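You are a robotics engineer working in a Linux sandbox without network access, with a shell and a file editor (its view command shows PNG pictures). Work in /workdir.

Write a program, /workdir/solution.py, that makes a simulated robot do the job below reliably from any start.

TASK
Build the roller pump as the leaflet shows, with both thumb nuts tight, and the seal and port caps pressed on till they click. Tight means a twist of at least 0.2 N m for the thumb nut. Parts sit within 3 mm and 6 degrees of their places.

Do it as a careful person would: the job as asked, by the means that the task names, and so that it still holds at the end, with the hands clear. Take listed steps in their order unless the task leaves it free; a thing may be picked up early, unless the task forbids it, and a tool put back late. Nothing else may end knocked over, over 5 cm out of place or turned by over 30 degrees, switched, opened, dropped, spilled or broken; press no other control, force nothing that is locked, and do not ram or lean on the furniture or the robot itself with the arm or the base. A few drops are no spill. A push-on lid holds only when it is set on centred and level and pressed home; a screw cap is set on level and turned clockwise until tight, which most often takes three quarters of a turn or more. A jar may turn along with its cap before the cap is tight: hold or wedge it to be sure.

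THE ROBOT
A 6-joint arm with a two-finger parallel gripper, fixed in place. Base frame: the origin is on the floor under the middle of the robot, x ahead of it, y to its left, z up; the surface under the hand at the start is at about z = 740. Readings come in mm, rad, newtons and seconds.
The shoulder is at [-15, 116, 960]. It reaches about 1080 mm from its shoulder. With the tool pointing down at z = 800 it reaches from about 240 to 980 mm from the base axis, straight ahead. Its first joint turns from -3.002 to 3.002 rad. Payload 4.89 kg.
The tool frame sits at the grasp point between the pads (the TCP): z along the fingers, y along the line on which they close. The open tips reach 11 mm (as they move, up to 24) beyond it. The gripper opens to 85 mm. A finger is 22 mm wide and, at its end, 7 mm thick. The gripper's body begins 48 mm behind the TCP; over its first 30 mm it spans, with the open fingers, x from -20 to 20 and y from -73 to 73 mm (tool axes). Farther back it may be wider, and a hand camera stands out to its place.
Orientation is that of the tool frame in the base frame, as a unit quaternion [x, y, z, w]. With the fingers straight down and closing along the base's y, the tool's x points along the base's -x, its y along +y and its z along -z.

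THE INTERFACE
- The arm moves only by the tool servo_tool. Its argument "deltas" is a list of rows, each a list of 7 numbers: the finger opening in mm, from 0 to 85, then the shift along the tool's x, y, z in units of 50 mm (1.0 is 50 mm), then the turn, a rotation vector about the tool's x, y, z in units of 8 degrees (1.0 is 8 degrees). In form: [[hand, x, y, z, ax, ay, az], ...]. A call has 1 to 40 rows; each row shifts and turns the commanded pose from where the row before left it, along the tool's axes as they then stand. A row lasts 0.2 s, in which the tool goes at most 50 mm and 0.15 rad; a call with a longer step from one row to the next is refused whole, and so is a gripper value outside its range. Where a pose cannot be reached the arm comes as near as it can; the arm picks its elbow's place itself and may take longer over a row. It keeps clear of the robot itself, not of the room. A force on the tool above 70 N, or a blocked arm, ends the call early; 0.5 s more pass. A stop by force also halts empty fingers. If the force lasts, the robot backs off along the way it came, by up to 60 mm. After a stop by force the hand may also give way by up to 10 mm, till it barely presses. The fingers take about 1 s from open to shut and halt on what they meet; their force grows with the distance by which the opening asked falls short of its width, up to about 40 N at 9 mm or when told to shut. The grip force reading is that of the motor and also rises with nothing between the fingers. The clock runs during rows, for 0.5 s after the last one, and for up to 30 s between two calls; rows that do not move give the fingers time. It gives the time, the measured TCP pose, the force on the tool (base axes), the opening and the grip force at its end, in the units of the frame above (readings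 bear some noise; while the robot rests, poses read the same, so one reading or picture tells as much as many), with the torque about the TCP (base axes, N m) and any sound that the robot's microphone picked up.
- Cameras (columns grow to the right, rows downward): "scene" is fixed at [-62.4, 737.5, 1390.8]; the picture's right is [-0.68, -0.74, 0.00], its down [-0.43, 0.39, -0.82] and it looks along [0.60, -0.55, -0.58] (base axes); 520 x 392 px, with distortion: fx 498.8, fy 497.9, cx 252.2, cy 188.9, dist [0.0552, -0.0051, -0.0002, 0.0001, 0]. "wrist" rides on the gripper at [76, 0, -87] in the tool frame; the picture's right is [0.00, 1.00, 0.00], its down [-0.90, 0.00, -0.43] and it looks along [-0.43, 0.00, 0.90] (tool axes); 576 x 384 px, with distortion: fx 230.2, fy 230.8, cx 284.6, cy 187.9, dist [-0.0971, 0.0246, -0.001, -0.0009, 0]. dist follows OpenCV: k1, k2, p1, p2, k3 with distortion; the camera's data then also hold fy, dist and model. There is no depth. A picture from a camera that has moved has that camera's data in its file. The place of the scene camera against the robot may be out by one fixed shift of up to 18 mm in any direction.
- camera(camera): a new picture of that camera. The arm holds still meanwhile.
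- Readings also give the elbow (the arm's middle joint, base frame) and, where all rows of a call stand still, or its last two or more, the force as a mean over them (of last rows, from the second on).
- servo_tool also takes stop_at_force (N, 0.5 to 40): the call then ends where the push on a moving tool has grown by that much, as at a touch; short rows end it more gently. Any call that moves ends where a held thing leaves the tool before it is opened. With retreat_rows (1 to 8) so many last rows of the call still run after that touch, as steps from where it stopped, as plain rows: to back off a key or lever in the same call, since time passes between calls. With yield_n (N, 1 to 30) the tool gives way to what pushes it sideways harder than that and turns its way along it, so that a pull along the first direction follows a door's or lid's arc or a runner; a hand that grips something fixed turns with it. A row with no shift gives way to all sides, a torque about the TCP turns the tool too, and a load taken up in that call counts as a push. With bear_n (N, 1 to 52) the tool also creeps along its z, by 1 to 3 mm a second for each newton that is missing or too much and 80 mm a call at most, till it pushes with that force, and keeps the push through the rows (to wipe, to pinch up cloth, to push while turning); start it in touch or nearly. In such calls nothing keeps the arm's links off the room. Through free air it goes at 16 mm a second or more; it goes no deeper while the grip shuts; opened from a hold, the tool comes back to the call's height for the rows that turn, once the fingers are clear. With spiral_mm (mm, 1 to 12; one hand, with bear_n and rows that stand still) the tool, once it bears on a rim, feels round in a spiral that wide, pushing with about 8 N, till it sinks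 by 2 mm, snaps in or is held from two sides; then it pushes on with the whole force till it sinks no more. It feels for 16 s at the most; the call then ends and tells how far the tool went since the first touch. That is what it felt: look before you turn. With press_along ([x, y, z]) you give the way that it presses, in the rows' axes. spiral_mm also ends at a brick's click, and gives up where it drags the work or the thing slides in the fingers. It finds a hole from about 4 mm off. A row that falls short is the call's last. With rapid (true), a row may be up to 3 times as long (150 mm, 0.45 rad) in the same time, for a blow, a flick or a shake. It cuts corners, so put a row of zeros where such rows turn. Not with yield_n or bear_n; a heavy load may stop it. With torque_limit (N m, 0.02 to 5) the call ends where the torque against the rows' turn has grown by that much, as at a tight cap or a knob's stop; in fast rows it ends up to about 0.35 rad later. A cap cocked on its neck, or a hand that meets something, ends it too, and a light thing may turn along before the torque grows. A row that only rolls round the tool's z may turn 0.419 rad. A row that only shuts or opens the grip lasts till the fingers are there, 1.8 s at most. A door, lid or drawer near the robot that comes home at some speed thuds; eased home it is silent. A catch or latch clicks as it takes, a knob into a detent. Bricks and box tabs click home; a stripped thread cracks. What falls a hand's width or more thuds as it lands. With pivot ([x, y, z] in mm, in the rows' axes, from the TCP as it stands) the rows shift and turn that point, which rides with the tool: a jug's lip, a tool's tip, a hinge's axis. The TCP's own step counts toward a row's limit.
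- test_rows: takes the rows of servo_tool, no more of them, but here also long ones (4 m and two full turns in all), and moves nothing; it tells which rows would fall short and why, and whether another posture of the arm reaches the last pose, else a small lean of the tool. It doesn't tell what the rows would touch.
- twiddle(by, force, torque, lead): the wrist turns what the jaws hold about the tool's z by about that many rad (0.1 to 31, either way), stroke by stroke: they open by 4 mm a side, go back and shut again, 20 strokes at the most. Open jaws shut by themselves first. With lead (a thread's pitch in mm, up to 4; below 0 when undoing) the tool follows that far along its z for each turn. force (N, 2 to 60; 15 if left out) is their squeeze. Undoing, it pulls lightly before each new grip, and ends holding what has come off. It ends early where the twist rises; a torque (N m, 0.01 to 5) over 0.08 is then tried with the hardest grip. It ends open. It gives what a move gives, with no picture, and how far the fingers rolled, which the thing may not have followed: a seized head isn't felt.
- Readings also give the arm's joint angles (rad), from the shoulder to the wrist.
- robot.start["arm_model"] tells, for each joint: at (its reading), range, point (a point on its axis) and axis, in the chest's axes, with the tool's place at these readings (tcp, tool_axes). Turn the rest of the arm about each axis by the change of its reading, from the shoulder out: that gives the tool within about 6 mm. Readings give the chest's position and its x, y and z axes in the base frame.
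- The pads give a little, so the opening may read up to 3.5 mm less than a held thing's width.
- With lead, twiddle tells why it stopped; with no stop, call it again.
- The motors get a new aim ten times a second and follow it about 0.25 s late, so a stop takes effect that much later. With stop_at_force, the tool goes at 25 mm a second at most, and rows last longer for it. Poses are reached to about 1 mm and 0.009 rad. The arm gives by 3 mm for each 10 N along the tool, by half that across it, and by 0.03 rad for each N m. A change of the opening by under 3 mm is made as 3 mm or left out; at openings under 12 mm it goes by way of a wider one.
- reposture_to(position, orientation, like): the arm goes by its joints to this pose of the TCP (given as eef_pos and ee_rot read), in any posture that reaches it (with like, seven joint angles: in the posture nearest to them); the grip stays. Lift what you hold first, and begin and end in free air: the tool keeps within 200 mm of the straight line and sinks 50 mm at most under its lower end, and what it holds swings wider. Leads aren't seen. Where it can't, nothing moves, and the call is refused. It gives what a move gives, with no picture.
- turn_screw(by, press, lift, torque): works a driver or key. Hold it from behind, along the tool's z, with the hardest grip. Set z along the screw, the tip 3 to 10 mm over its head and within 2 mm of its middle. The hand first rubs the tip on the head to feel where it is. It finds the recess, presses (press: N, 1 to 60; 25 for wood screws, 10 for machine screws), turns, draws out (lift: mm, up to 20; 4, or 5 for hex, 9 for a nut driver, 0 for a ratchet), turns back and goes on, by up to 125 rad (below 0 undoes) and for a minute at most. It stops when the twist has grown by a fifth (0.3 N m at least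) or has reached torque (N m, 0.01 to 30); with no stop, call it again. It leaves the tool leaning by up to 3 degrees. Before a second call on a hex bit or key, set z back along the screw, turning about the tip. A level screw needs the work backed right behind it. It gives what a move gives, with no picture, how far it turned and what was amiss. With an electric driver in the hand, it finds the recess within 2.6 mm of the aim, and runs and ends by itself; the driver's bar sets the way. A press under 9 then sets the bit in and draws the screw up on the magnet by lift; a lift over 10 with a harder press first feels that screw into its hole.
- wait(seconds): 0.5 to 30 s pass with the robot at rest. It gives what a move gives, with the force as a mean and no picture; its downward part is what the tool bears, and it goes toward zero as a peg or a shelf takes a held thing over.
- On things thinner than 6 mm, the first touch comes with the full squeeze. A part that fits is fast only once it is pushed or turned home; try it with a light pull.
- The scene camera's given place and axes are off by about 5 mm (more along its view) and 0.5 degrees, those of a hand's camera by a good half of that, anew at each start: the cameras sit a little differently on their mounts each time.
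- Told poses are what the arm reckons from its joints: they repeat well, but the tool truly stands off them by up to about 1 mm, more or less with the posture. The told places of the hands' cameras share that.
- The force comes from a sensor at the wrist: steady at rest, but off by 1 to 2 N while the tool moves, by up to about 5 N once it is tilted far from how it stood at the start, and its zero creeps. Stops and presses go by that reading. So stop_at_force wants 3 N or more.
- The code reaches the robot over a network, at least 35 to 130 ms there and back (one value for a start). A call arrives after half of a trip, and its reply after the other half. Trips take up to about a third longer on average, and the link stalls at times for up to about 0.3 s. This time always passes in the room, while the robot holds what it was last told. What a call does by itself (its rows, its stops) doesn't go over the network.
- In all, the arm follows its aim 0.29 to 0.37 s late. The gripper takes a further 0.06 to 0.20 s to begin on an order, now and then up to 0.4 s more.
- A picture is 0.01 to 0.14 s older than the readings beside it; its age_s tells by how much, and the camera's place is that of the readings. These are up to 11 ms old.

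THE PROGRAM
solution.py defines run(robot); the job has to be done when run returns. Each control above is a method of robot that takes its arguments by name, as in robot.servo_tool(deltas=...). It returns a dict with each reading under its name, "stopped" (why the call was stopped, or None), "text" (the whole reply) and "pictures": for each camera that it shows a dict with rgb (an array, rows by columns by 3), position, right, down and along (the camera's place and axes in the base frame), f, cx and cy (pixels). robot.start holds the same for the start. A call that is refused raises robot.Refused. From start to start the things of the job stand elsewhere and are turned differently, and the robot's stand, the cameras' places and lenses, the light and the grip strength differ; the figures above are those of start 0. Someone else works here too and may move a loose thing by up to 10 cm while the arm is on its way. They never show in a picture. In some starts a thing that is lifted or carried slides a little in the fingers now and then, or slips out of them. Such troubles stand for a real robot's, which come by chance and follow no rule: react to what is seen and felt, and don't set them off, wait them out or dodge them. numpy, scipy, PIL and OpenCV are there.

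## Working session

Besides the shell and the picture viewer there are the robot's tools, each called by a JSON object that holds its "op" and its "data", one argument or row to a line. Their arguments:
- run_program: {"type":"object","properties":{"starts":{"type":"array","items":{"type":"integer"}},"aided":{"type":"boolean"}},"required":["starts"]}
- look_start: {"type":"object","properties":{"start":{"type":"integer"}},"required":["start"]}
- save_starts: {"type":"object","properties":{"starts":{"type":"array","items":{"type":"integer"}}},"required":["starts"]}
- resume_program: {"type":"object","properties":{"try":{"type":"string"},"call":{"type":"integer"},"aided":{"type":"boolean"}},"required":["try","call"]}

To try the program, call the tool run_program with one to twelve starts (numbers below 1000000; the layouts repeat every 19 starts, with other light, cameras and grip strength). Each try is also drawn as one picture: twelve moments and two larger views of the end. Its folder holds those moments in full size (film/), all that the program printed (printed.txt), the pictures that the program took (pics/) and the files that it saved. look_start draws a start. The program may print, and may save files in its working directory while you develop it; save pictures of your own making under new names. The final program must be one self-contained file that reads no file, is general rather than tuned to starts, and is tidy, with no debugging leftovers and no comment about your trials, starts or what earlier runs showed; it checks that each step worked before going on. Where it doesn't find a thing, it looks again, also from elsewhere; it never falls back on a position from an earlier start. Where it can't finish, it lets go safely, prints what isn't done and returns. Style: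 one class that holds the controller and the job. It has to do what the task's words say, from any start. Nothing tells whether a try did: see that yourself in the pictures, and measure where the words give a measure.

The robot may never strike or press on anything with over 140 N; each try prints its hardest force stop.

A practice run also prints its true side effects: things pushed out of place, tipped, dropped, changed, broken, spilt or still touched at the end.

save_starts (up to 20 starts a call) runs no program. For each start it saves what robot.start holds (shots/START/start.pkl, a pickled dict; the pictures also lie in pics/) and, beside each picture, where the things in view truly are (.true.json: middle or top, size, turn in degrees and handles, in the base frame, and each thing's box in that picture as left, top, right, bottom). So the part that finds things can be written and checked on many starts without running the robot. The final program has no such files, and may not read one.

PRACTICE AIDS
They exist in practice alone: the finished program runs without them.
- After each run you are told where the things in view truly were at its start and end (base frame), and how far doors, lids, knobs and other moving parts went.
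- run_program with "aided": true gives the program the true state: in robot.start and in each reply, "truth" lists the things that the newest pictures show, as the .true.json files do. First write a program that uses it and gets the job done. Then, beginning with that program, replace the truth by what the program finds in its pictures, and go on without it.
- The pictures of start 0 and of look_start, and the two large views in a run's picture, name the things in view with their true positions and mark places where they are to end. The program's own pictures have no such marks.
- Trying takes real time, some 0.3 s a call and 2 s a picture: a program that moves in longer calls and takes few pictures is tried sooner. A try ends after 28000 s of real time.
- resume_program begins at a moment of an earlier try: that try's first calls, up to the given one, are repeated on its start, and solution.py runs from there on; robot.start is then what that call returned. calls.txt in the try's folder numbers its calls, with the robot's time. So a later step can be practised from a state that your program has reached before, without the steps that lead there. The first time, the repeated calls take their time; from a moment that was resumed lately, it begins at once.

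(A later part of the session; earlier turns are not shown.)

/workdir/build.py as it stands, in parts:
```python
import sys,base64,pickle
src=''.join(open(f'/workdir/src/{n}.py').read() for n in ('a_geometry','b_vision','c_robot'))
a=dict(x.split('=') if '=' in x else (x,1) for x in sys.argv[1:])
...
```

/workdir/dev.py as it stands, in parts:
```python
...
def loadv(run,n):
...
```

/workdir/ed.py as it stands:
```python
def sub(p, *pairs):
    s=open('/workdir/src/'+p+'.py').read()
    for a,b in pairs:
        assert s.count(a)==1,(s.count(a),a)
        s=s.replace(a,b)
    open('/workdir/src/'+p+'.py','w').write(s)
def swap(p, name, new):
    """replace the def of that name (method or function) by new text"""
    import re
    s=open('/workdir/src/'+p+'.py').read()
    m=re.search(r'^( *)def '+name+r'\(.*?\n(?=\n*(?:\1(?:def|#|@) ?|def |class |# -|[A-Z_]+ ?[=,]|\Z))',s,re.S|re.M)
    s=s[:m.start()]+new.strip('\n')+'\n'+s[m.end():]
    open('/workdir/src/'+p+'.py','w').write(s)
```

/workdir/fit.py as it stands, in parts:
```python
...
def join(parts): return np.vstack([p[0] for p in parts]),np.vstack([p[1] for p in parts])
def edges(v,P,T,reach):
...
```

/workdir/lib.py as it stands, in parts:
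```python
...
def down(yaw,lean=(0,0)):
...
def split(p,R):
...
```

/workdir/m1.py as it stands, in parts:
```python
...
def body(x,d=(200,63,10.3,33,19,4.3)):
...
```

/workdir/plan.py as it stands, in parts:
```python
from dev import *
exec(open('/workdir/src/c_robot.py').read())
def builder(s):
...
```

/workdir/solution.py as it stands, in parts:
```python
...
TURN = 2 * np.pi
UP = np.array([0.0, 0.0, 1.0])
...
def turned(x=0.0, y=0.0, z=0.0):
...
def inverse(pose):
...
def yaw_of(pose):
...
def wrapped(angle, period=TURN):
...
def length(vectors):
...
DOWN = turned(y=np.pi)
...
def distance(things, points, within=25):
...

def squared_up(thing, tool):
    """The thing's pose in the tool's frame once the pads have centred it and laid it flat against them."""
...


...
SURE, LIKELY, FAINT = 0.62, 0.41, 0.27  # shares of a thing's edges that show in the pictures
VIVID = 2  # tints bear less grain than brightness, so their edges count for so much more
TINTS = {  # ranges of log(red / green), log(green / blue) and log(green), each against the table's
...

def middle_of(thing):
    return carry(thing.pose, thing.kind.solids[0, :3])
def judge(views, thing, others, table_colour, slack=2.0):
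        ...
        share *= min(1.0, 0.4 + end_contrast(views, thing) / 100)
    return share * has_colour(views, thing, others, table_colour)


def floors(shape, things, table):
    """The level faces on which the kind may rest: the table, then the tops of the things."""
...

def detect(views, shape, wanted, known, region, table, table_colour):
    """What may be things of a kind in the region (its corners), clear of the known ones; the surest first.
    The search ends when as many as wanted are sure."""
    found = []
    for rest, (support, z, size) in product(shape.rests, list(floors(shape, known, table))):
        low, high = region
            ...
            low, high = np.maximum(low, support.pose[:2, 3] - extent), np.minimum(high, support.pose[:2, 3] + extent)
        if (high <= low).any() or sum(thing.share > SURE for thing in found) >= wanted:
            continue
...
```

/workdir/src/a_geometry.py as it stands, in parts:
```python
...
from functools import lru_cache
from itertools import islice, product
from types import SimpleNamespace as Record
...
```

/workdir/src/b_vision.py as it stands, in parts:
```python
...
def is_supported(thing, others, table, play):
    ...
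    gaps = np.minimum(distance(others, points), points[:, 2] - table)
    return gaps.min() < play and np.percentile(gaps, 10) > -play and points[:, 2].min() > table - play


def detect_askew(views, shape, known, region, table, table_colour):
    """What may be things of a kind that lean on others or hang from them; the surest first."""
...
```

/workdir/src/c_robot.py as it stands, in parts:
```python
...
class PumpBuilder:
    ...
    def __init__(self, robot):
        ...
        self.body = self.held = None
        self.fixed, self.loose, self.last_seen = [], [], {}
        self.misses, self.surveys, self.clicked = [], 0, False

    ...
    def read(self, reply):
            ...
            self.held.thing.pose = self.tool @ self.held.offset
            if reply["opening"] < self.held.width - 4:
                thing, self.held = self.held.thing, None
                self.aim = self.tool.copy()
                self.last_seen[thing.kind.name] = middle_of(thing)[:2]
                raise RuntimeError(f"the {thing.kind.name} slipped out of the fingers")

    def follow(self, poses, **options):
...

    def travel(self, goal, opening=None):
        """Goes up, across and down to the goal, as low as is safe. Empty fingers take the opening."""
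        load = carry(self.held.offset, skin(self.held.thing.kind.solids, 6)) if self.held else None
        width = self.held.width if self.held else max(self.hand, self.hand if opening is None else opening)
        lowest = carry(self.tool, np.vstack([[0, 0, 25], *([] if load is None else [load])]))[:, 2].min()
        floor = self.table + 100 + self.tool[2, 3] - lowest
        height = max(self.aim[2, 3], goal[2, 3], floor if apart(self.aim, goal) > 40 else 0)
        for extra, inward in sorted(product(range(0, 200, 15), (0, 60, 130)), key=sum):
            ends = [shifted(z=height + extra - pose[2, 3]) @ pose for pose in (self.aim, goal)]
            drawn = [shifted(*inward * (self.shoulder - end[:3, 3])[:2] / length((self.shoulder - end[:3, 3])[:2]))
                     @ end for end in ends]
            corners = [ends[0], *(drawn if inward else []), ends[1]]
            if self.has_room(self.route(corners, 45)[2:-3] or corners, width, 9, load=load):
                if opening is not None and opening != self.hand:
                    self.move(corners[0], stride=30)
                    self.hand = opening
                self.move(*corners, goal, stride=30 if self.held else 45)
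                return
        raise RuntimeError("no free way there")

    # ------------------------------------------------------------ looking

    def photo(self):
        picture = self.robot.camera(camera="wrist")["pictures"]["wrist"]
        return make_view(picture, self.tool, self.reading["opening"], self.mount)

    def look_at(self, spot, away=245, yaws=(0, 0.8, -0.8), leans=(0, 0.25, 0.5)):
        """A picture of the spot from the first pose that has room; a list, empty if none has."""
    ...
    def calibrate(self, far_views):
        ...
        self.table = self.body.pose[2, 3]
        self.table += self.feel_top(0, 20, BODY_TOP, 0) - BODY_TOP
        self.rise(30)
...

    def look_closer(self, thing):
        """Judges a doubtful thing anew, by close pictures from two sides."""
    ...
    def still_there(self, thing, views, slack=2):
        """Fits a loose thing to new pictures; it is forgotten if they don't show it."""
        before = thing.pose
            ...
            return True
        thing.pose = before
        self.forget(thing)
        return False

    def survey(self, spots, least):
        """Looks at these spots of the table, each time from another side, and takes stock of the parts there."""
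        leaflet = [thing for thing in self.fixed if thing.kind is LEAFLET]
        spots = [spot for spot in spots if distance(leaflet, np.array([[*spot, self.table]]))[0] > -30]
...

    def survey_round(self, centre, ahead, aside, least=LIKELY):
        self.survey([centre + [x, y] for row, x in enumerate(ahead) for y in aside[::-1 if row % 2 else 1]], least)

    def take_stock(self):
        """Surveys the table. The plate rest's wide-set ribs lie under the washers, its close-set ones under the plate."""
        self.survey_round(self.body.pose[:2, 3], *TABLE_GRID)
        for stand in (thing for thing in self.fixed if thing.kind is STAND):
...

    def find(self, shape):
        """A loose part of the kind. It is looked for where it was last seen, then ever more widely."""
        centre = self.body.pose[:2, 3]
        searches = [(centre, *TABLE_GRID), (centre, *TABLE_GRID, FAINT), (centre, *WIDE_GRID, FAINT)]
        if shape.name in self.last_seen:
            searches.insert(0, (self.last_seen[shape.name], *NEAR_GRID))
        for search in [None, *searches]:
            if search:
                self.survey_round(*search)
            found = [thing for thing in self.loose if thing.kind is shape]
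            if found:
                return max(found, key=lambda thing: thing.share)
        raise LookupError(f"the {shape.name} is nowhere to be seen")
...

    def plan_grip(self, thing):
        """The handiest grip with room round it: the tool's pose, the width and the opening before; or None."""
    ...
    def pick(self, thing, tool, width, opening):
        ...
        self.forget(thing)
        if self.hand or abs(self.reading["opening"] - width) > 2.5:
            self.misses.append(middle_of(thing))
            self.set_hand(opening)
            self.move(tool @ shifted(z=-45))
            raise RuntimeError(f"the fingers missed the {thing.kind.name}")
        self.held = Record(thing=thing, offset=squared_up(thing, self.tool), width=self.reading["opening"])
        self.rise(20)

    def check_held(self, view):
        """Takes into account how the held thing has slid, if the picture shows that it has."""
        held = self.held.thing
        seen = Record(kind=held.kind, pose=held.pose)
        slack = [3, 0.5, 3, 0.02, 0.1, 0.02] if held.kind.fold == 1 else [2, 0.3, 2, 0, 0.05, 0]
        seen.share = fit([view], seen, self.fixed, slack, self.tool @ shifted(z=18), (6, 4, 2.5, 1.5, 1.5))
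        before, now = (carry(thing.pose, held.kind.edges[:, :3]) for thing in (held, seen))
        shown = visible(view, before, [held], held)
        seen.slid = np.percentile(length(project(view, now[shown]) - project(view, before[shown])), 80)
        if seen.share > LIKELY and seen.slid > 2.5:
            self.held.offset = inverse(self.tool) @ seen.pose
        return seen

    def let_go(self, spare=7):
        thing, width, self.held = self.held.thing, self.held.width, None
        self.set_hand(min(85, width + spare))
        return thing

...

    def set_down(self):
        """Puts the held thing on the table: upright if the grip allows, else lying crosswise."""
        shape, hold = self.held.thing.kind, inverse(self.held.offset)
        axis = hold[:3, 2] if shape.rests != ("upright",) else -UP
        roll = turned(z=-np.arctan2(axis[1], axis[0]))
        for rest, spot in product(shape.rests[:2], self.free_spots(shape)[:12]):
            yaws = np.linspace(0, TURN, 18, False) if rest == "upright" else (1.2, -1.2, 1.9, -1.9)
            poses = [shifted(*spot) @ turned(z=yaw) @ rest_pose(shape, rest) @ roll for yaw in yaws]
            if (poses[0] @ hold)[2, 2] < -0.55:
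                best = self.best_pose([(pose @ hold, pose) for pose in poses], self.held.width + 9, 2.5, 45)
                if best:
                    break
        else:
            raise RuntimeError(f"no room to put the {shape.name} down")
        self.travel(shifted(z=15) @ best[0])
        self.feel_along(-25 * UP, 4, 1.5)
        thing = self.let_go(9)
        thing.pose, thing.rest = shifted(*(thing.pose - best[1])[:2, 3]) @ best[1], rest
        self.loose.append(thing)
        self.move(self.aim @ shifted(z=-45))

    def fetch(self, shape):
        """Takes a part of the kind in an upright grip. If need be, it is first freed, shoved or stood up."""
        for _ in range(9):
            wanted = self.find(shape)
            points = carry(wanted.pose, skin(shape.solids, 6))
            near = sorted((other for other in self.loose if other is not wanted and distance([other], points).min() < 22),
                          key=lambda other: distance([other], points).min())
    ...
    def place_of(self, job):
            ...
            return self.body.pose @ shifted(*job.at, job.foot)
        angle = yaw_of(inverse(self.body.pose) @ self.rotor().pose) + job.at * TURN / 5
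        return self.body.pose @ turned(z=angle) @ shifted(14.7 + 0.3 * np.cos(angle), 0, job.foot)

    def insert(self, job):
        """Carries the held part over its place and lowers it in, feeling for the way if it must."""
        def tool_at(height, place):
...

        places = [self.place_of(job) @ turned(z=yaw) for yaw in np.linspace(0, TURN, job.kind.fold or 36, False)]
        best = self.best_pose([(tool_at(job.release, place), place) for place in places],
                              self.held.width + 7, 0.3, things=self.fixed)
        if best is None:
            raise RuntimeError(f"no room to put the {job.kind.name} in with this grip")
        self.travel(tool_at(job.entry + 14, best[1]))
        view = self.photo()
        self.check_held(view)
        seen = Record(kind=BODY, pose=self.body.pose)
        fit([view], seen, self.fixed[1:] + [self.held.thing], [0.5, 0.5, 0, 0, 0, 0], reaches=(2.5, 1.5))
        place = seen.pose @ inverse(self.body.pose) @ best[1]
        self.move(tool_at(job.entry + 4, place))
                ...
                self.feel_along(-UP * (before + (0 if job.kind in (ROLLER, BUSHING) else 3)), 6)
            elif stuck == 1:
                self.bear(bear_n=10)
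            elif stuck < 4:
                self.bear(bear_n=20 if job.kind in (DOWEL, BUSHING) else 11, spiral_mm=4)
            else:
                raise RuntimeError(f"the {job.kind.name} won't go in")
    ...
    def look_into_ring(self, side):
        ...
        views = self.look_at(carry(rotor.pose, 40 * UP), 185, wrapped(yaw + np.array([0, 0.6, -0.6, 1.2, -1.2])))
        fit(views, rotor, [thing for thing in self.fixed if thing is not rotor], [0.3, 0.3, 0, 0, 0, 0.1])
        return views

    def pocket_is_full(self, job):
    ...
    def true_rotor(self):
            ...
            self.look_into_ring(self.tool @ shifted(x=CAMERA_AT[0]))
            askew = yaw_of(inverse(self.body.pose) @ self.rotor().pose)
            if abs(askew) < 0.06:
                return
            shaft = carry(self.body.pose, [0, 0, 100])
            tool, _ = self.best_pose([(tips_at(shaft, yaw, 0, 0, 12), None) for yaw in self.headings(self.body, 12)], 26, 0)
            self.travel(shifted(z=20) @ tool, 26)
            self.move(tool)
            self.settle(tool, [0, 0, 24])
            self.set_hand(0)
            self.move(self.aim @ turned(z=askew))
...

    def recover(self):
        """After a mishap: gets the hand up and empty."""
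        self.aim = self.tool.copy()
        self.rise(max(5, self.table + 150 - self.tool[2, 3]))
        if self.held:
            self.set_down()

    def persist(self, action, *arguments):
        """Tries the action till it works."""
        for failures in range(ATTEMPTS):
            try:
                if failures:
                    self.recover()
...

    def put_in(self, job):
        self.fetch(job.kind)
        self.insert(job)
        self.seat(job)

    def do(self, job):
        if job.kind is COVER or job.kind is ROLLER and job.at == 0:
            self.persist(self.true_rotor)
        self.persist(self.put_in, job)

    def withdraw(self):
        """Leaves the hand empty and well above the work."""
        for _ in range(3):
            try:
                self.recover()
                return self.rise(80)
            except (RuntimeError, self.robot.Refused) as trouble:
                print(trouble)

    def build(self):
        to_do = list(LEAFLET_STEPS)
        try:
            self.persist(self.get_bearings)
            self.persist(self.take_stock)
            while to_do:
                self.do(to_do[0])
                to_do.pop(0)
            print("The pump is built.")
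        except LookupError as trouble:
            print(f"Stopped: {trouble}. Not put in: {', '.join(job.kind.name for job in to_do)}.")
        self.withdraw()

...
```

```bash
cd /workdir && cat > t15.py <<'E'
from dev import *
import re
def slide_fits(v):
    held=v.held; fixed=[t for t in v.things if t.kind in (BODY,TRAY,STAND,LEAFLET) or apart(t.pose,v.things[0].pose)<50]
    load=carry(held.offset,skin(held.kind.solids,6)); bite=tip_reach(v.opening)-load[:,2].min()
    slack=[3,0.5,3,0.02,0.1,0.02] if held.kind.fold==1 else [2,0.3,2,0,0.05,0]
    out=[]
    for drop in np.arange(0,bite,4.0):
        seen=Record(kind=held.kind,pose=shifted(z=-drop)@held.pose)
        s=fit([v],seen,fixed,slack,v.tool@shifted(z=18),(6,4,2.5,1.5,1.5))
        out.append((drop,s,(held.pose[2,3]-seen.pose[2,3])))
    return bite,out
if __name__=='__main__':
  for run in sorted(glob.glob('runs/02[23]_*')):
    run=run[5:]
    for l in open(f'runs/{run}/dev.log'):
        if 'check_held' in l:
            n=int(l[1:].split()[0]); v=loadv(run,n); bite,o=slide_fits(v)
            best=max(o[1:],key=lambda e:e[1],default=(0,0,0))
            if best[1]>o[0][1]-0.02 and abs(best[2])>2.5: print(run,n,v.held.kind.name,'bite %.0f'%bite,' '.join('%.2f@%.1f'%(s,d) for _,s,d in o))
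E
python3 t15.py
```

```text
022_start0 123 dowel bite 17 0.66@0.4 0.74@2.9 0.45@7.7 0.46@12.4 0.23@15.6
022_start0 277 roller bite 11 0.66@0.4 0.74@3.0 0.30@8.2
022_start12 102 dowel bite 17 0.48@0.6 0.51@3.3 0.48@8.4 0.43@12.2 0.04@15.8
022_start13 108 dowel bite 17 0.46@0.7 0.35@4.6 0.48@8.3 0.34@12.2 0.03@15.9
022_start13 147 dowel bite 18 0.38@0.6 0.39@3.2 0.46@8.3 0.34@12.4 0.15@16.6
022_start13 273 rotor bite 22 0.64@0.2 0.64@1.3 0.65@2.9 0.14@10.5 0.24@17.0 0.23@20.7
022_start13 327 roller bite 11 0.32@0.2 0.39@2.8 0.15@9.2
022_start13 477 roller bite 11 0.16@0.1 0.22@3.6 0.00@8.4
022_start13 723 port cap bite 10 0.67@2.0 0.68@3.0 0.21@8.0
022_start6 87 dowel bite 17 0.38@0.4 0.48@3.6 0.33@7.1 0.40@12.3 0.08@15.7
022_start6 299 roller bite 11 0.41@0.4 0.48@3.0 0.46@5.3
022_start7 127 dowel bite 17 0.71@0.4 0.72@2.8 0.45@8.5 0.44@12.1 0.12@15.2
022_start7 303 roller bite 10 0.56@0.2 0.57@2.7 0.21@8.5
022_start7 325 roller bite 11 0.66@0.1 0.75@2.6 0.54@9.6
022_start7 358 roller bite 11 0.43@-0.2 0.51@2.5 0.70@9.7
022_start7 588 port cap bite 10 0.81@1.2 0.80@2.6 0.81@4.0
023_start2 88 dowel bite 17 0.52@1.0 0.53@3.5 0.49@8.7 0.44@11.8 0.25@16.1
023_start2 362 roller bite 11 0.52@-0.1 0.51@2.9 0.62@9.7
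023_start2 422 washer bite 6 0.56@-0.2 0.65@3.1
023_start22 145 dowel bite 17 0.53@0.8 0.61@3.4 0.38@8.7 0.43@13.6 0.14@16.5
023_start22 381 roller bite 11 0.63@-0.0 0.80@2.6 0.37@9.3
023_start22 558 washer bite 6 0.55@0.0 0.70@2.7
023_start22 582 washer bite 5 0.68@0.9 0.66@2.8
023_start22 696 port cap bite 9 0.86@1.6 0.86@2.6 0.21@8.2
023_start23 276 roller bite 11 0.65@-0.0 0.65@2.6 0.28@9.5
023_start23 297 roller bite 11 0.65@0.6 0.71@2.9 0.18@8.4
023_start23 398 washer bite 5 0.52@-0.7 0.82@2.8
023_start24 92 dowel bite 17 0.48@0.3 0.53@3.1 0.51@8.0 0.39@12.4 0.14@16.1
023_start27 88 dowel bite 16 0.49@0.5 0.58@4.6 0.49@8.3 0.41@11.9 0.09@15.8
023_start27 114 dowel bite 17 0.53@0.3 0.59@3.3 0.47@8.1 0.43@12.8 0.11@15.9
023_start28 88 dowel bite 17 0.48@0.7 0.47@3.3 0.52@8.2 0.39@12.0 0.05@16.0
023_start28 123 dowel bite 16 0.54@0.8 0.49@3.9 0.57@6.5 0.36@11.4 0.52@14.8
023_start28 279 roller bite 11 0.38@0.2 0.38@3.2 0.29@9.8
023_start28 323 roller bite 11 0.39@0.2 0.44@2.8 0.08@8.8
023_start28 391 washer bite 6 0.57@0.2 0.62@3.0
023_start28 420 washer bite 5 0.57@-0.3 0.64@2.7
023_start28 571 port cap bite 10 0.66@1.2 0.71@2.5 0.19@7.6
023_start29 299 roller bite 11 0.49@0.4 0.51@2.6 0.05@9.0
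023_start29 315 roller bite 11 0.51@0.3 0.57@2.8 0.06@9.8
023_start29 334 roller bite 11 0.45@-0.1 0.47@2.6 0.14@8.2
023_start30 123 dowel bite 17 0.50@0.2 0.53@3.5 0.47@7.1 0.39@12.1 0.09@16.0
023_start30 303 roller bite 12 0.42@-0.0 0.52@2.6 0.41@9.6
023_start30 319 roller bite 12 0.75@0.2 0.74@2.7 0.09@7.6
023_start30 359 roller bite 11 0.76@0.3 0.76@2.7 0.53@9.9
023_start30 414 washer bite 5 0.61@0.8 0.64@3.2
023_start30 443 washer bite 5 0.56@-0.0 0.71@3.2
023_start30 579 port cap bite 10 0.76@1.7 0.81@3.0 0.74@5.0
023_start33 105 dowel bite 16 0.45@0.8 0.54@3.8 0.12@8.4 0.36@12.8 0.05@16.0
023_start33 144 dowel bite 17 0.45@0.2 0.46@3.3 0.52@7.3 0.54@11.2 0.05@16.0
023_start33 307 roller bite 12 0.36@-0.2 0.57@2.6 0.00@9.4
023_start33 418 washer bite 5 0.57@-0.3 0.59@2.7
023_start33 439 washer bite 5 0.53@0.2 0.69@2.6
023_start33 540 port cap bite 10 0.70@1.4 0.69@2.4 0.73@3.7
023_start33 575 port cap bite 10 0.81@1.4 0.81@2.5 0.76@3.9
023_start34 92 dowel bite 17 0.71@0.4 0.71@2.7 0.49@8.7 0.41@12.8 0.24@16.6
023_start34 260 roller bite 11 0.82@-0.0 0.88@2.6 0.79@5.1
023_start34 281 roller bite 10 0.60@0.4 0.69@2.8 0.43@6.4
023_start34 358 roller bite 11 0.66@0.1 0.66@2.7 0.18@8.0
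023_start34 374 roller bite 11 0.70@0.4 0.65@2.8 0.71@5.4
023_start34 451 washer bite 5 0.77@0.7 0.81@2.9
023_start34 476 washer bite 5 0.56@-0.5 0.68@2.6
023_start34 579 port cap bite 11 0.85@1.5 0.82@2.5 0.84@3.8
023_start34 601 port cap bite 11 0.89@1.2 0.89@2.0 0.92@3.2
023_start35 97 dowel bite 17 0.38@0.3 0.40@3.2 0.39@8.3 0.34@12.0 0.12@16.4
023_start35 130 dowel bite 17 0.28@0.2 0.33@2.6 0.35@8.6 0.32@12.1 0.02@16.0
023_start35 414 washer bite 6 0.54@0.8 0.62@3.1
023_start35 579 port cap bite 9 0.85@1.6 0.94@2.5 0.95@4.5
023_start37 124 dowel bite 17 0.52@0.3 0.53@2.9 0.45@8.7 0.41@12.4 0.26@16.4
023_start37 220 rotor bite 22 0.37@-1.6 0.27@3.9 0.27@9.2 0.79@17.2 0.80@18.5 0.79@19.4
```

```bash
cd /workdir && mkdir -p cache/src_023b && cp src/*.py cache/src_023b/ && cat > e1.py <<'E'
from ed import *
# ---------------- geometry
sub('a_geometry',
('from itertools import islice, product','from itertools import chain, islice, product'),
('''def middle_of(thing):''','''def ways_to_rest(shape, hold):
    """The rests in which the tool can put the kind down, if it has this pose in the kind's frame."""
    roll = turned(z=-np.arctan2(hold[1, 2], hold[0, 2]) * (len(shape.rests) > 1))
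    poses = [(rest, rest_pose(shape, rest) @ roll) for rest in shape.rests]
    return [(rest, pose) for rest, pose in poses if (pose @ hold)[2, 2] < -0.55]


def middle_of(thing):'''),
('''def squared_up(thing, tool):''','''def pinch(face, width, closing, lean, station, bite):
    """The tool's pose with the pads on both sides of a face (its points), so deep beyond its near edge.
    The station runs from -1 to 1 along the face."""
    across = np.cross(closing, -UP) / length(np.cross(closing, -UP))
    tool = shifted(*face.mean(0))
    tool[:3, :3] = np.array([across, closing, np.cross(across, closing)]).T
    tool = tool @ turned(y=lean)
    x, _, z = carry(inverse(tool), face).T
    aside = station * max(5, x.max())
    return tool @ shifted(aside, 0, z[np.abs(x - aside) < 9].min() + bite - tip_reach(width))


def faces_of(thing):
    """Where two pads can hold the thing: the points midway between them, their gap and the ways they close."""
    x, y, z = thing.pose[:3, :3].T
    for solid in thing.kind.solids[1:] if thing.kind is ROTOR else thing.kind.solids[:1]:
        level = np.arctan2(x[2], -y[2])
        round_about = [np.cos(angle) * x + np.sin(angle) * y for angle in level + np.arange(6) * TURN / 12]
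        for flat, closings in (([3, 4], round_about), ([5], [z])) if solid[6] else (([4], [y]),):
            middle = solid * [column not in flat for column in range(7)]
            yield (carry(thing.pose, skin([middle], 2)), 2 * solid[flat[0]],
                   [side * closing for closing in closings for side in (1, -1) if abs(closing[2]) < 0.6])


def squared_up(thing, tool):'''))
# ---------------- vision
sub('b_vision',
('''    return share * has_colour(views, thing, others, table_colour)


def floors''','''    return share * ODDS.get(thing.rest, 1.0) * has_colour(views, thing, others, table_colour)


def floors'''),
('''VIVID = 2 ''','''ODDS = {"inverted": 0.95, "askew": 0.9}  # rests that need more proof than the others
VIVID = 2 '''),
('''def detect(views, shape, wanted, known, region, table, table_colour):
    """What may be things of a kind in the region (its corners), clear of the known ones; the surest first.
    The search ends when as many as wanted are sure."""
    found = []
    for rest, (support, z, size) in product(shape.rests, list(floors(shape, known, table))):''',
'''def likely_rests(shape):
    """A plate doesn't come to stand on its end by itself."""
    return [rest for rest in shape.rests if not (shape.tops and rest == "lying")]


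def detect(views, shape, wanted, known, region, table, table_colour):
    """What may be things of a kind in the region (its corners), clear of the known ones; the surest first.
    The search ends when as many as wanted are sure, but for kinds that look much alike upside down."""
    found, enough = [], np.inf if "inverted" in shape.rests else wanted
    for rest, (support, z, size) in product(likely_rests(shape), list(floors(shape, known, table))):'''),
('''sum(thing.share > SURE for thing in found) >= wanted:''','''sum(thing.share > SURE for thing in found) >= enough:'''),
('np.percentile(gaps, 10) > -play','np.percentile(gaps, 25) > -play'))
swap('b_vision','detect_askew','''
def detect_askew(views, shape, known, region, table, table_colour, places):
    """What may be things of a kind that lean on others, hang from them or stick in one of these places."""
    low, high = region
    seeds, found = [(place, "upright") for place in places], []
    for rest, level in product(likely_rests(shape), range(3, 110, 10)):
        poses = scan(views, shape, rest, (low + high) / 2, (high - low) / 2, table + level)
        seeds += islice(((pose, rest) for pose in poses if
                         is_supported(Record(kind=shape, pose=pose), known, table, 4 + shape.reach / 4)), 3)
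    for seed, rest in seeds:
        frame = shifted(*carry(seed, shape.solids[0, :3]))
        frame = frame @ turned(z=np.arctan2(*seed[1::-1, 2 if rest == "lying" else 0]))
        for tilt in ((0, 0), (0, 0.4), (0, -0.4), (0.4, 0), (-0.4, 0))[:3 if rest == "lying" else 5]:
            thing = Record(kind=shape, rest="askew", pose=frame @ turned(*tilt) @ inverse(frame) @ seed)
            if judge(views, thing, known, table_colour, slack=5) > FAINT:
                thing.share = judge(views, thing, known, table_colour, slack=3)
                if is_supported(thing, known, table, 3) or any(apart(thing.pose, place) < 8 for place in places):
                    found.append(thing)
    return distinct(found)
''')
# ---------------- robot
sub('c_robot',
('''        self.fixed, self.loose, self.last_seen = [], [], {}
''','''        self.to_do, self.fixed, self.loose, self.lost = list(LEAFLET_STEPS), [], [], []
'''),
('''            if reply["opening"] < self.held.width - 4:
                thing, self.held = self.held.thing, None
                self.aim = self.tool.copy()
                self.last_seen[thing.kind.name] = middle_of(thing)[:2]
                raise RuntimeError(f"the {thing.kind.name} slipped out of the fingers")
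''','''            if reply["opening"] < self.held.width - 4 or "left the tool" in (reply["stopped"] or ""):
                self.held.width = 0
                raise RuntimeError(f"the {self.held.thing.kind.name} slipped")
'''))
swap('c_robot','travel','''
    def travel(self, goal, opening=None):
        """Goes up, across and down to the goal, as low as is safe. Empty fingers take the opening."""
        width, load, hang = max(self.hand, opening or 0), None, 25
        if self.held:
            width, load = self.reading["opening"], carry(inverse(self.tool), points_of(self.held.thing))
            hang = max(hang, -(load @ self.tool[2, :3]).min())
            load = np.vstack([load, load - self.bite() * self.tool[2, :3]])
        height = max(self.aim[2, 3], goal[2, 3], self.table + 100 + hang if apart(self.aim, goal) > 40 else 0)
        for extra, inward in sorted(product(range(0, 200, 15), (0, 60, 130)), key=sum):
            ends = [shifted(z=height + extra - pose[2, 3]) @ pose for pose in (self.aim, goal)]
            ways = [(self.shoulder - end[:3, 3])[:2] for end in ends]
            drawn = [shifted(*inward * way / length(way)) @ end for way, end in zip(ways, ends) if inward]
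            corners = [ends[0], *drawn, ends[1]]
            if self.has_room([ends[0], *self.route(corners, 25)], width, 6, load=load):
                if opening is not None and opening != self.hand:
                    self.move(corners[0], stride=30)
                    self.hand = opening
                self.move(*corners, goal, stride=30 if self.held else 45)
                return
        raise RuntimeError("no free way there")

    def bite(self):
        """How far the held thing reaches in between the fingers, and so how far it may slide down."""
        load = carry(inverse(self.tool), points_of(self.held.thing))
        return np.clip(tip_reach(self.reading["opening"]) - load[:, 2].min(), 8, 22)
''')
swap('c_robot','look_closer','''
    def look_closer(self, thing, far_views=()):
        """Judges a doubtful thing anew, by close pictures from several sides."""
        sides = ((1.5, 1), (0.5, 0), (-0.5, 0), (-1.5, -1)) if thing.rest == "askew" else ((0.7, 0), (-0.7, 0))
        views = [view for yaws in sides for view in self.look_at(middle_of(thing), 190, yaws)]
        views += far_views if len(views) < len(sides) else ()
        thing.share = judge(views, thing, self.all_but(thing), self.table_colour, 2 + (thing.rest == "askew"))
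''')
sub('c_robot',('''        thing.pose = before
        self.forget(thing)
''','''        thing.pose = before
        self.lose(thing)
'''),('it is forgotten if they don','it is lost if they don'))
swap('c_robot','survey','''
    def survey(self, centre, grid, sought=None, least=LIKELY):
        """Looks at the table round the centre, each time from another side, and takes stock of the parts there.
        The sought kind may rest in any way; least is how sure a steel rod has to be."""
        spots = [np.r_[centre + [x, y], self.table] for row, x in enumerate(grid[0]) for y in grid[1][::(-1) ** row]]
        leaflet = [thing for thing in self.fixed if thing.kind is LEAFLET]
        spots = np.array([spot for spot in spots if distance(leaflet, spot[None])[0] > -30]).reshape(-1, 3)
        if sought and len(spots):
            spots[distance([self.body], spots) < 20, 2] += BODY_TOP
        yaws, self.surveys = np.roll([0, 0.6, -0.6], self.surveys), self.surveys + 1
        views = [view for spot in spots for view in self.look_at(spot, yaws=yaws)]
        if not views:
            return
        scene = (spots[:, :2].min(0) - 110, spots[:, :2].max(0) + 130), self.table, self.table_colour
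        for thing in self.loose:
            if length((middle_of(thing) - spots)[:, :2]).min() < 125:
                self.still_there(thing, views)
        for shape in filter(self.lacking, PARTS):
            known, wanted, checked = self.fixed + self.loose, self.lacking(shape), []
            found = detect(views, shape, wanted, known, *scene)
            if shape is sought:
                found = distinct(found + detect_askew(views, shape, known, *scene, self.open_places(shape)))
            found = [thing for thing in found if sum(length(middle_of(thing) - miss) < 3 for miss in self.misses) < 2]
            for thing in found[:wanted + 3]:
                if sum(other.share > SURE for other in checked) < wanted:
                    if thing.share < SURE or shape is sought:
                        self.look_closer(thing, views)
                    steel = shape in (DOWEL, ROLLER) and thing.rest != "askew"
                    checked += [thing] * bool(thing.share > (least if steel else LIKELY))
            self.loose += distinct(checked)[:wanted]
''')
s=open('src/c_robot.py').read()
a=s.index('    def survey_round('); b=s.index('    def take_stock(')
s=s[:a]+s[b:]; open('src/c_robot.py','w').write(s)
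sub('c_robot',('self.survey_round(self.body.pose[:2, 3], *TABLE_GRID)','self.survey(self.body.pose[:2, 3], TABLE_GRID)'))
swap('c_robot','forget','''
    def lacking(self, shape):
        return shape.count - sum(thing.kind is shape for thing in self.fixed + self.loose)

    def forget(self, thing):
        self.loose = [other for other in self.loose if other is not thing]

    def lose(self, thing):
        self.forget(thing)
        self.lost.append(thing)

    def is_on_pump(self, thing):
        x, y, z = carry(inverse(self.body.pose), points_of(thing)).T
        return bool(((np.abs(x) < 107) & (np.abs(y) < 45) & (z > BODY_TOP - 3)).any())

    def look_for_lost(self):
        """Looks for each lost thing round where it was last known to be."""
        for thing in list(self.lost):
            if self.lacking(thing.kind):
                self.survey(middle_of(thing)[:2], NEAR_GRID, thing.kind)
            self.lost = [other for other in self.lost if other is not thing]
''')
swap('c_robot','find','''
    def find(self, shape):
        """A loose part of the kind, first of all one that lies on the pump. It is looked for ever more widely."""
        self.look_for_lost()
        for grid, least in ((None, None), (TABLE_GRID, LIKELY), (TABLE_GRID, FAINT), (WIDE_GRID, FAINT)):
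            if grid:
                self.survey(self.body.pose[:2, 3], grid, shape, least)
            found = [thing for thing in self.loose if thing.kind is shape]
            if found:
                return max(found, key=lambda thing: (self.is_on_pump(thing), thing.share))
        raise LookupError(f"the {shape.name} is nowhere to be seen")
''')
swap('c_robot','plan_grip','''
    def other_grips(self, thing):
        """Grips across any two opposite faces, however the thing rests; the deepest first."""
        for bite, leans, (face, width, closings) in product((12, 5, 2.5), ((0,), (0.4, -0.4), (0.75, -0.75)),
                                                            faces_of(thing)):
            for stations in ((0,), (0.6, -0.6), (1, -1)):
                tools = [pinch(face, width, *way, bite) for way in product(closings, leans, stations)]
                yield width, [(tool, thing.pose) for tool in tools
                              if ways_to_rest(thing.kind, inverse(thing.pose) @ tool)]

    def plan_grip(self, thing):
        """The handiest grip with room round it: the tool's pose, the width and the opening before; or None."""
        usual = {"askew": [], "lying": [self.lying_grips]}.get(thing.rest, [self.standing_grips])
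        for grips, least in product([*usual, self.other_grips], (2.2, 1.2)):
            for (width, choices), spare in product(grips(thing), (16, 10, 7)):
                lower = shifted(z=tip_reach(width) - tip_reach(width + spare))
                best = self.best_pose([(tool @ lower, pose) for tool, pose in choices], width + spare, least, 45)
                if best:
                    thing.pose = best[1]
                    return best[0] @ inverse(lower), width, width + spare
        return None
''')
swap('c_robot','shove','''
    def drag(self, thing):
        """Moves a thing that can't be gripped where it is. The shut finger tips press on its middle and draw it
        to where there is more room, and nearer the arm if it is far out."""
        def cost(shift):
            reach = length((top + shift - self.shoulder)[:2])
            amiss = max(0, reach - 800, 450 - reach, self.body.pose[0, 3] - 180 - (top + shift)[0])
            return 0.3 * amiss + 0.05 * length(shift) - min(30, distance(others, points + shift, 30).min())

        others, points, top = self.all_but(thing), points_of(thing), middle_of(thing)
        top[2] = points[length((points - top)[:, :2]) < 6, 2].max()
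        tightest = min(0, distance(others, points).min()) - 0.5
        shifts = [far * turned(z=yaw)[:3, 0] for far in (40, 80, 150) for yaw in self.headings(thing, 24)]
        for shift in sorted(shifts, key=cost):
            path = np.linspace(0 * shift, shift, int(length(shift) / 6))
            if distance(others, np.vstack([points + UP + each for each in path])).min() < tightest:
                continue
            for lean, swing in product((0, 0.35, 0.55, 0.7), np.array([2, 0, 1, 3]) * TURN / 4):
                start = tips_at(top, np.arctan2(shift[1], shift[0]) + swing, lean, 11 * (lean > 0), 0)
                if self.has_room([shifted(*each) @ start for each in (30 * UP, *path)], 0, 1.5, others):
                    self.travel(shifted(z=30) @ start, 0)
                    self.lose(thing)
                    if self.feel_along(-UP * (45 if thing.kind.tops else 33), 6):
                        self.follow([shifted(z=-1) @ self.aim])
                    self.feel_along(shift, 25, 5)
                    thing.pose = shifted(*(self.tool - start)[:2, 3]) @ thing.pose
                    return self.rise(40)
        raise RuntimeError(f"no room to take the {thing.kind.name}")
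''')
sub('c_robot',('''        self.forget(thing)
        if self.hand or abs(self.reading["opening"] - width) > 2.5:
            self.misses.append(middle_of(thing))
''','''        if self.hand or abs(self.reading["opening"] - width) > 2.5:
            self.misses.append(middle_of(thing))
            self.lose(thing)
'''),('''        self.held = Record(thing=thing, offset=squared_up(thing, self.tool), width=self.reading["opening"])
        self.rise(20)
''','''        self.forget(thing)
        self.held = Record(thing=thing, offset=squared_up(thing, self.tool), width=self.reading["opening"])
        if thing.kind is NUT and self.job_under(thing):
            self.unscrew()
        self.rise(20)
'''))
swap('c_robot','check_held','''
    def check_held(self, view):
        """Takes into account how the held thing has slid, if the picture shows that it has; tells how far."""
        held = self.held.thing
        slack = [3, 0.5, 3, 0.02, 0.1, 0.02] if held.kind.fold == 1 else [2, 0.3, 2, 0, 0.05, 0]
        fits = [Record(kind=held.kind, pose=shifted(z=-drop) @ held.pose) for drop in (0, *np.arange(7, self.bite(), 4))]
        for each in fits:
            each.share = fit([view], each, self.fixed, slack, self.tool @ shifted(z=18), (6, 4, 2.5, 1.5, 1.5))
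        seen = max(fits, key=lambda each: each.share - 0.3 * (each is not fits[0]))
        before, now = (carry(thing.pose, held.kind.edges[:, :3]) for thing in (held, seen))
        shown = visible(view, before, [held], held)
        moved = length(project(view, now) - project(view, before))[shown]
        if seen.share < (LIKELY if seen is fits[0] else SURE) or (moved > 2.5).sum() <= 0.2 * len(moved):
            return 0.0
        self.held.offset, held.pose = inverse(self.tool) @ seen.pose, seen.pose
        return length(now - before).max()
''')
swap('c_robot','set_down','''
    def set_down(self):
        """Puts the held thing on the table, upright if the grip allows, and looks how it has come to rest."""
        shape, hold, opening = self.held.thing.kind, inverse(self.held.offset), self.reading["opening"] + 9
        points = np.vstack([skin(shape.solids, 5), carry(hold @ shifted(z=1), skin(hand_solids(opening)[:2], 20))])
        rests = [*ways_to_rest(shape, hold), ("askew", DOWN @ self.held.offset)]
        for (rest, resting), spot in product(rests, self.free_spots(shape)[:12]):
            resting = shifted(*-carry(resting, shape.solids[0, :3])[:2], -carry(resting, points)[:, 2].min()) @ resting
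            yaws = (1.2, -1.2, 1.9, -1.9) if rest == "lying" else np.linspace(0, TURN, 18, False)
            poses = [shifted(*spot) @ turned(z=yaw) @ resting for yaw in yaws]
            best = self.best_pose([(pose @ hold, None) for pose in poses], opening, 2.5, 45)
            if best:
                break
        else:
            raise RuntimeError(f"no room to put the {shape.name} down")
        self.travel(shifted(z=self.bite() + 8) @ best[0])
        self.feel_along(-UP * (self.bite() + 18), 4, 1.5)
        thing = self.let_go(9)
        thing.rest = rest
        if rest != "askew":
            thing.pose[2, 3] = self.table + rest_pose(shape, rest)[2, 3]
        self.loose.append(thing)
        self.move(self.aim @ shifted(z=-45))
        self.look_closer(thing)
        if thing.share < LIKELY:
            self.lose(thing)
''')
swap('c_robot','fetch','''
    def obstacles(self, wanted):
        """The loose things that lie on the pump or on the wanted part, and those that stand close to it."""
        points = points_of(wanted)
        others = sorted((other for other in self.loose if other is not wanted),
                        key=lambda other: distance([other], points).min())
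        near = [other for other in others if distance([other], points).min() < 22]
        riders = [other for other in near if distance([wanted], middle_of(other)[None] - 12 * UP)[0] < 3
                  and middle_of(other)[2] > middle_of(wanted)[2] + 3 and (wanted.kind.tops or other.kind.tops)]
        return riders + list(filter(self.is_on_pump, others)), near

    def fetch(self, wanted):
        """Takes the part in an upright grip, or else does something toward that: clears it, drags it or stands
        it up. Tells whether it is now held."""
        in_the_way, near = self.obstacles(wanted)
        for thing in in_the_way[:1] or [wanted, *near]:
            grip = self.plan_grip(thing)
            if grip:
                self.pick(thing, *grip)
                if thing is wanted and thing.rest != "askew" and self.held.offset[2, 2] < -0.995:
                    return True
                self.set_down()
                return False
            if thing.rest == "askew":
                break
        self.drag((in_the_way or [wanted])[0])
        return False
''')
sub('c_robot',('''    def insert(self, job):
''','''    def open_places(self, shape):
        """Poses that a part of the kind would have if it had fallen into its place, or part of the way."""
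        return [shifted(z=proud) @ self.place_of(job) @ turned(z=yaw)
                for job in self.to_do if job.kind is shape and shape is self.to_do[0].kind
                for proud in np.arange(0, job.entry - job.foot + 1, 7)
                for yaw in ((0, 0.42, -0.42) if shape is ROTOR else (0,))]

    def job_under(self, thing):
        """The step in whose place a loose part sits, well past its entry, or None."""
        for job in self.to_do:
            if job.kind is thing.kind and job.kind is self.to_do[0].kind:
                off = inverse(self.place_of(job)) @ thing.pose
                highest = {ROLLER.name: 4, ROTOR.name: 8}.get(job.kind.name, job.entry - job.foot - 4)
                if (length(off[:2, 3]) < 3.5 and off[2, 3] < highest and off[2, 2] > 0.96 and
                        (job.kind.fold != 1 or off[0, 0] > 0.96)):
                    return job
        return None

    def insert(self, job):
'''))
sub('c_robot',('''        places = [self.place_of(job) @ turned(z=yaw) for yaw in np.linspace(0, TURN, job.kind.fold or 36, False)]
        best = self.best_pose([(tool_at(job.release, place), place) for place in places],
                              self.held.width + 7, 0.3, things=self.fixed)
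        if best is None:
            raise RuntimeError(f"no room to put the {job.kind.name} in with this grip")
        self.travel(tool_at(job.entry + 14, best[1]))
        view = self.photo()
        self.check_held(view)
''','''        places = [self.place_of(job) @ turned(z=yaw) for yaw in np.linspace(0, TURN, job.kind.fold or 36, False)]
        for _ in range(3):
            best = self.best_pose([(tool_at(job.release, place), place) for place in places],
                                  self.held.width + 7, 0.3, things=self.fixed)
            if best is None:
                raise RuntimeError(f"no room to put the {job.kind.name} in with this grip")
            self.travel(tool_at(job.entry + 6 + self.bite(), best[1]))
            view = self.photo()
            if self.check_held(view) < 3:
                break
'''),('''            elif stuck == 1:
                self.bear(bear_n=10)
''','''            elif stuck == 1:
                self.bear(bear_n=10)
                if to_go() > job.leeway:
                    self.check_held(self.photo())
'''))
swap('c_robot','tighten','''
    def twiddle(self, sense, goal, **options):
        """Turns the gripped nut along its thread till the wrist's stop has this in it; tells whether it did."""
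        self.held = None
        for _ in range(5):
            self.read(self.robot.twiddle(by=31 * sense, lead=THREAD_PITCH * sense, **options))
            self.aim, self.hand = self.tool.copy(), self.reading["opening"]
            if goal in (self.reading["stopped"] or ""):
                return True
        return False

    def unscrew(self):
        """Takes the held nut off its stud."""
        held = self.held
        if not self.twiddle(-1, "off"):
            self.lose(held.thing)
            raise RuntimeError("the thumb nut won't come off")
        self.set_hand(0)
        self.held = held
''')
sub('c_robot',('''        fit(views, rotor, [thing for thing in self.fixed if thing is not rotor], [0.3, 0.3, 0, 0, 0, 0.1])
        return views
''','''        others, found = self.all_but(rotor), []
        for turn in (0,) if self.lacking(ROLLER) < 0 or self.fixed[-1].kind is ROLLER else (0, 0.25, -0.25, 0.5, -0.5):
            seen = Record(kind=ROTOR, pose=rotor.pose @ turned(z=turn))
            found.append((fit(views, seen, others, [0.3, 0.3, 0, 0, 0, 0.1]) - 0.1 * bool(turn), seen.pose))
        rotor.pose = max(found, key=lambda entry: entry[0])[1]
        return views
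'''.replace("self.lacking(ROLLER) < 0 or ","")),
('''            askew = yaw_of(inverse(self.body.pose) @ self.rotor().pose)
            if abs(askew) < 0.06:
                return
''','''            askew = wrapped(yaw_of(inverse(self.body.pose) @ self.rotor().pose), TURN / 5)
            if abs(askew) < 0.035:
                return
'''),
('''            tool, _ = self.best_pose([(tips_at(shaft, yaw, 0, 0, 12), None) for yaw in self.headings(self.body, 12)], 26, 0)
            self.travel(shifted(z=20) @ tool, 26)
            self.move(tool)
            self.settle(tool, [0, 0, 24])
''','''            tool = self.over_pump(shaft, 26, 20)
            self.move(tool)
            self.settle(tool, [0, 0, 24])
'''),
('''        angle = yaw_of(inverse(self.body.pose) @ self.rotor().pose) + job.at * TURN / 5
''','''        angle = wrapped(yaw_of(inverse(self.body.pose) @ self.rotor().pose), TURN / 5) + job.at * TURN / 5
'''))
swap('c_robot','feel_top','''
    def over_pump(self, point, opening, above):
        """Takes the finger tips so far above a point of the pump; gives the tool's pose with the tips at it."""
        choices = [(tips_at(point, yaw, 0, 0, opening), None) for yaw in self.headings(self.body, 24)]
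        best = self.best_pose(choices, opening, 0.5, things=self.fixed)
        if best is None:
            raise RuntimeError("no room for the fingers over the pump")
        self.travel(shifted(z=above) @ best[0], opening)
        self.settle(shifted(z=above) @ best[0], [0, 0, 24])
        return best[0]

    def feel_top(self, x, y, height, opening):
        """Feels with the finger tips how high the pump is at this place of the body."""
        self.over_pump(carry(self.body.pose, [x, y, height + 3]), opening, 14)
        self.feel_along(-25 * UP, 4, 2)
        return self.tip_height()
''')
swap('c_robot','seat','''
    def drive_home(self, job, thing, fast=True):
        """Drives home a part that is in its place and checks that it is home. If not, it is loose again."""
        home = self.place_of(job)
        proud = 0 if job.kind in (NUT, ROLLER) else max(0, thing.pose[2, 3] - home[2, 3])
        thing.pose = shifted(z=proud) @ home
        self.lose(thing)
        self.fixed.append(thing)
        try:
            proud = self.press_home(job, proud) if job.probe else 0 if self.pocket_is_full(job) else -np.inf
        finally:
            self.fixed.pop()
        if proud < -2:
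            self.misses.append(middle_of(thing))
            raise RuntimeError(f"the {job.kind.name} isn't in its place")
        thing.pose = shifted(z=max(0, proud)) @ home
        self.lost.pop()
        if not fast or proud > (0.8 if job.clicks and not self.clicked else 2):
            thing.rest, thing.share = "stuck", 1.0
            self.loose.append(thing)
            raise RuntimeError(f"the {job.kind.name} isn't home")
        self.fixed.append(thing)
        self.to_do = [other for other in self.to_do if other is not job]

    def seat(self, job):
        """Lets go of the part that has gone in, a dowel once it sticks and a nut once it is tight."""
        thing, fast = self.held.thing, True
        if job.kind is DOWEL:
            self.push(self.tip_height() - 7, 18)
        self.lost.append(thing)
        if job.kind is NUT:
            fast = self.twiddle(1, "torque asked", torque=NUT_TORQUE)
        else:
            self.let_go()
        self.rise(12)
        self.lost.pop()
        self.drive_home(job, thing, fast)
''')
swap('c_robot','recover','''
    def recover(self):
        """After a mishap: gets the hand up and empty."""
        self.aim = self.tool.copy()
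        self.rise(max(10, self.table + 150 - self.tool[2, 3]))
        if self.held and self.reading["opening"] < 2.5:
            self.lose(self.held.thing)
            self.held = None
        if self.held:
            self.held.width = self.reading["opening"]
            self.set_down()
''')
swap('c_robot','put_in','''
    def put_in(self, job):
        """Puts in a part of the job's kind. One that has fallen into a place of its kind is left there."""
        for _ in range(12):
            self.look_for_lost()
            if job.kind is ROLLER and self.lacking(ROLLER) and self.pocket_is_full(job):
                return self.drive_home(job, Record(kind=ROLLER))
            part = self.find(job.kind)
            if part.kind is not NUT and part.rest != "stuck" and self.job_under(part):
                return self.drive_home(self.job_under(part), part)
            if self.fetch(part):
                self.insert(job)
                return self.seat(job)
        raise RuntimeError(f"no good grip on the {job.kind.name}")
''')
swap('c_robot','do','''
    def do(self, job):
        self.clicked = False
        if job.kind is COVER or job.kind is ROLLER and job.at == 0:
            self.persist(self.true_rotor)
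        self.persist(self.put_in, job)
''')
swap('c_robot','withdraw','''
    def withdraw(self):
        """Leaves the hand empty and well above the work."""
        for action in (self.recover, self.lower_and_open, lambda: self.rise(80)):
            try:
                action()
            except (RuntimeError, self.robot.Refused) as trouble:
                print(trouble)
                self.aim = self.tool.copy()

    def lower_and_open(self):
        """Lets go of what can't be put down properly, as low as it gets."""
        if self.held:
            self.held.width = 0
            self.feel_along(-UP * self.tip_height(), 4)
            self.held = None
            self.set_hand(85)
''')
swap('c_robot','build','''
    def build(self):
        try:
            self.persist(self.get_bearings)
            self.persist(self.take_stock)
            while self.to_do:
                self.do(self.to_do[0])
            print("The pump is built.")
        except LookupError as trouble:
            print(f"Stopped: {trouble}. Not put in: {', '.join(job.kind.name for job in self.to_do)}.")
        self.withdraw()
''')
E
python3 e1.py && python3 build.py && python3 -m pyflakes solution.py 2>&1 | head; grep -n "last_seen\|survey_round\|shove\|tighten" src/c_robot.py; grep -n "def " src/c_robot.py | wc -l
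```

```text
python3.13: No module named pyflakes
74
```

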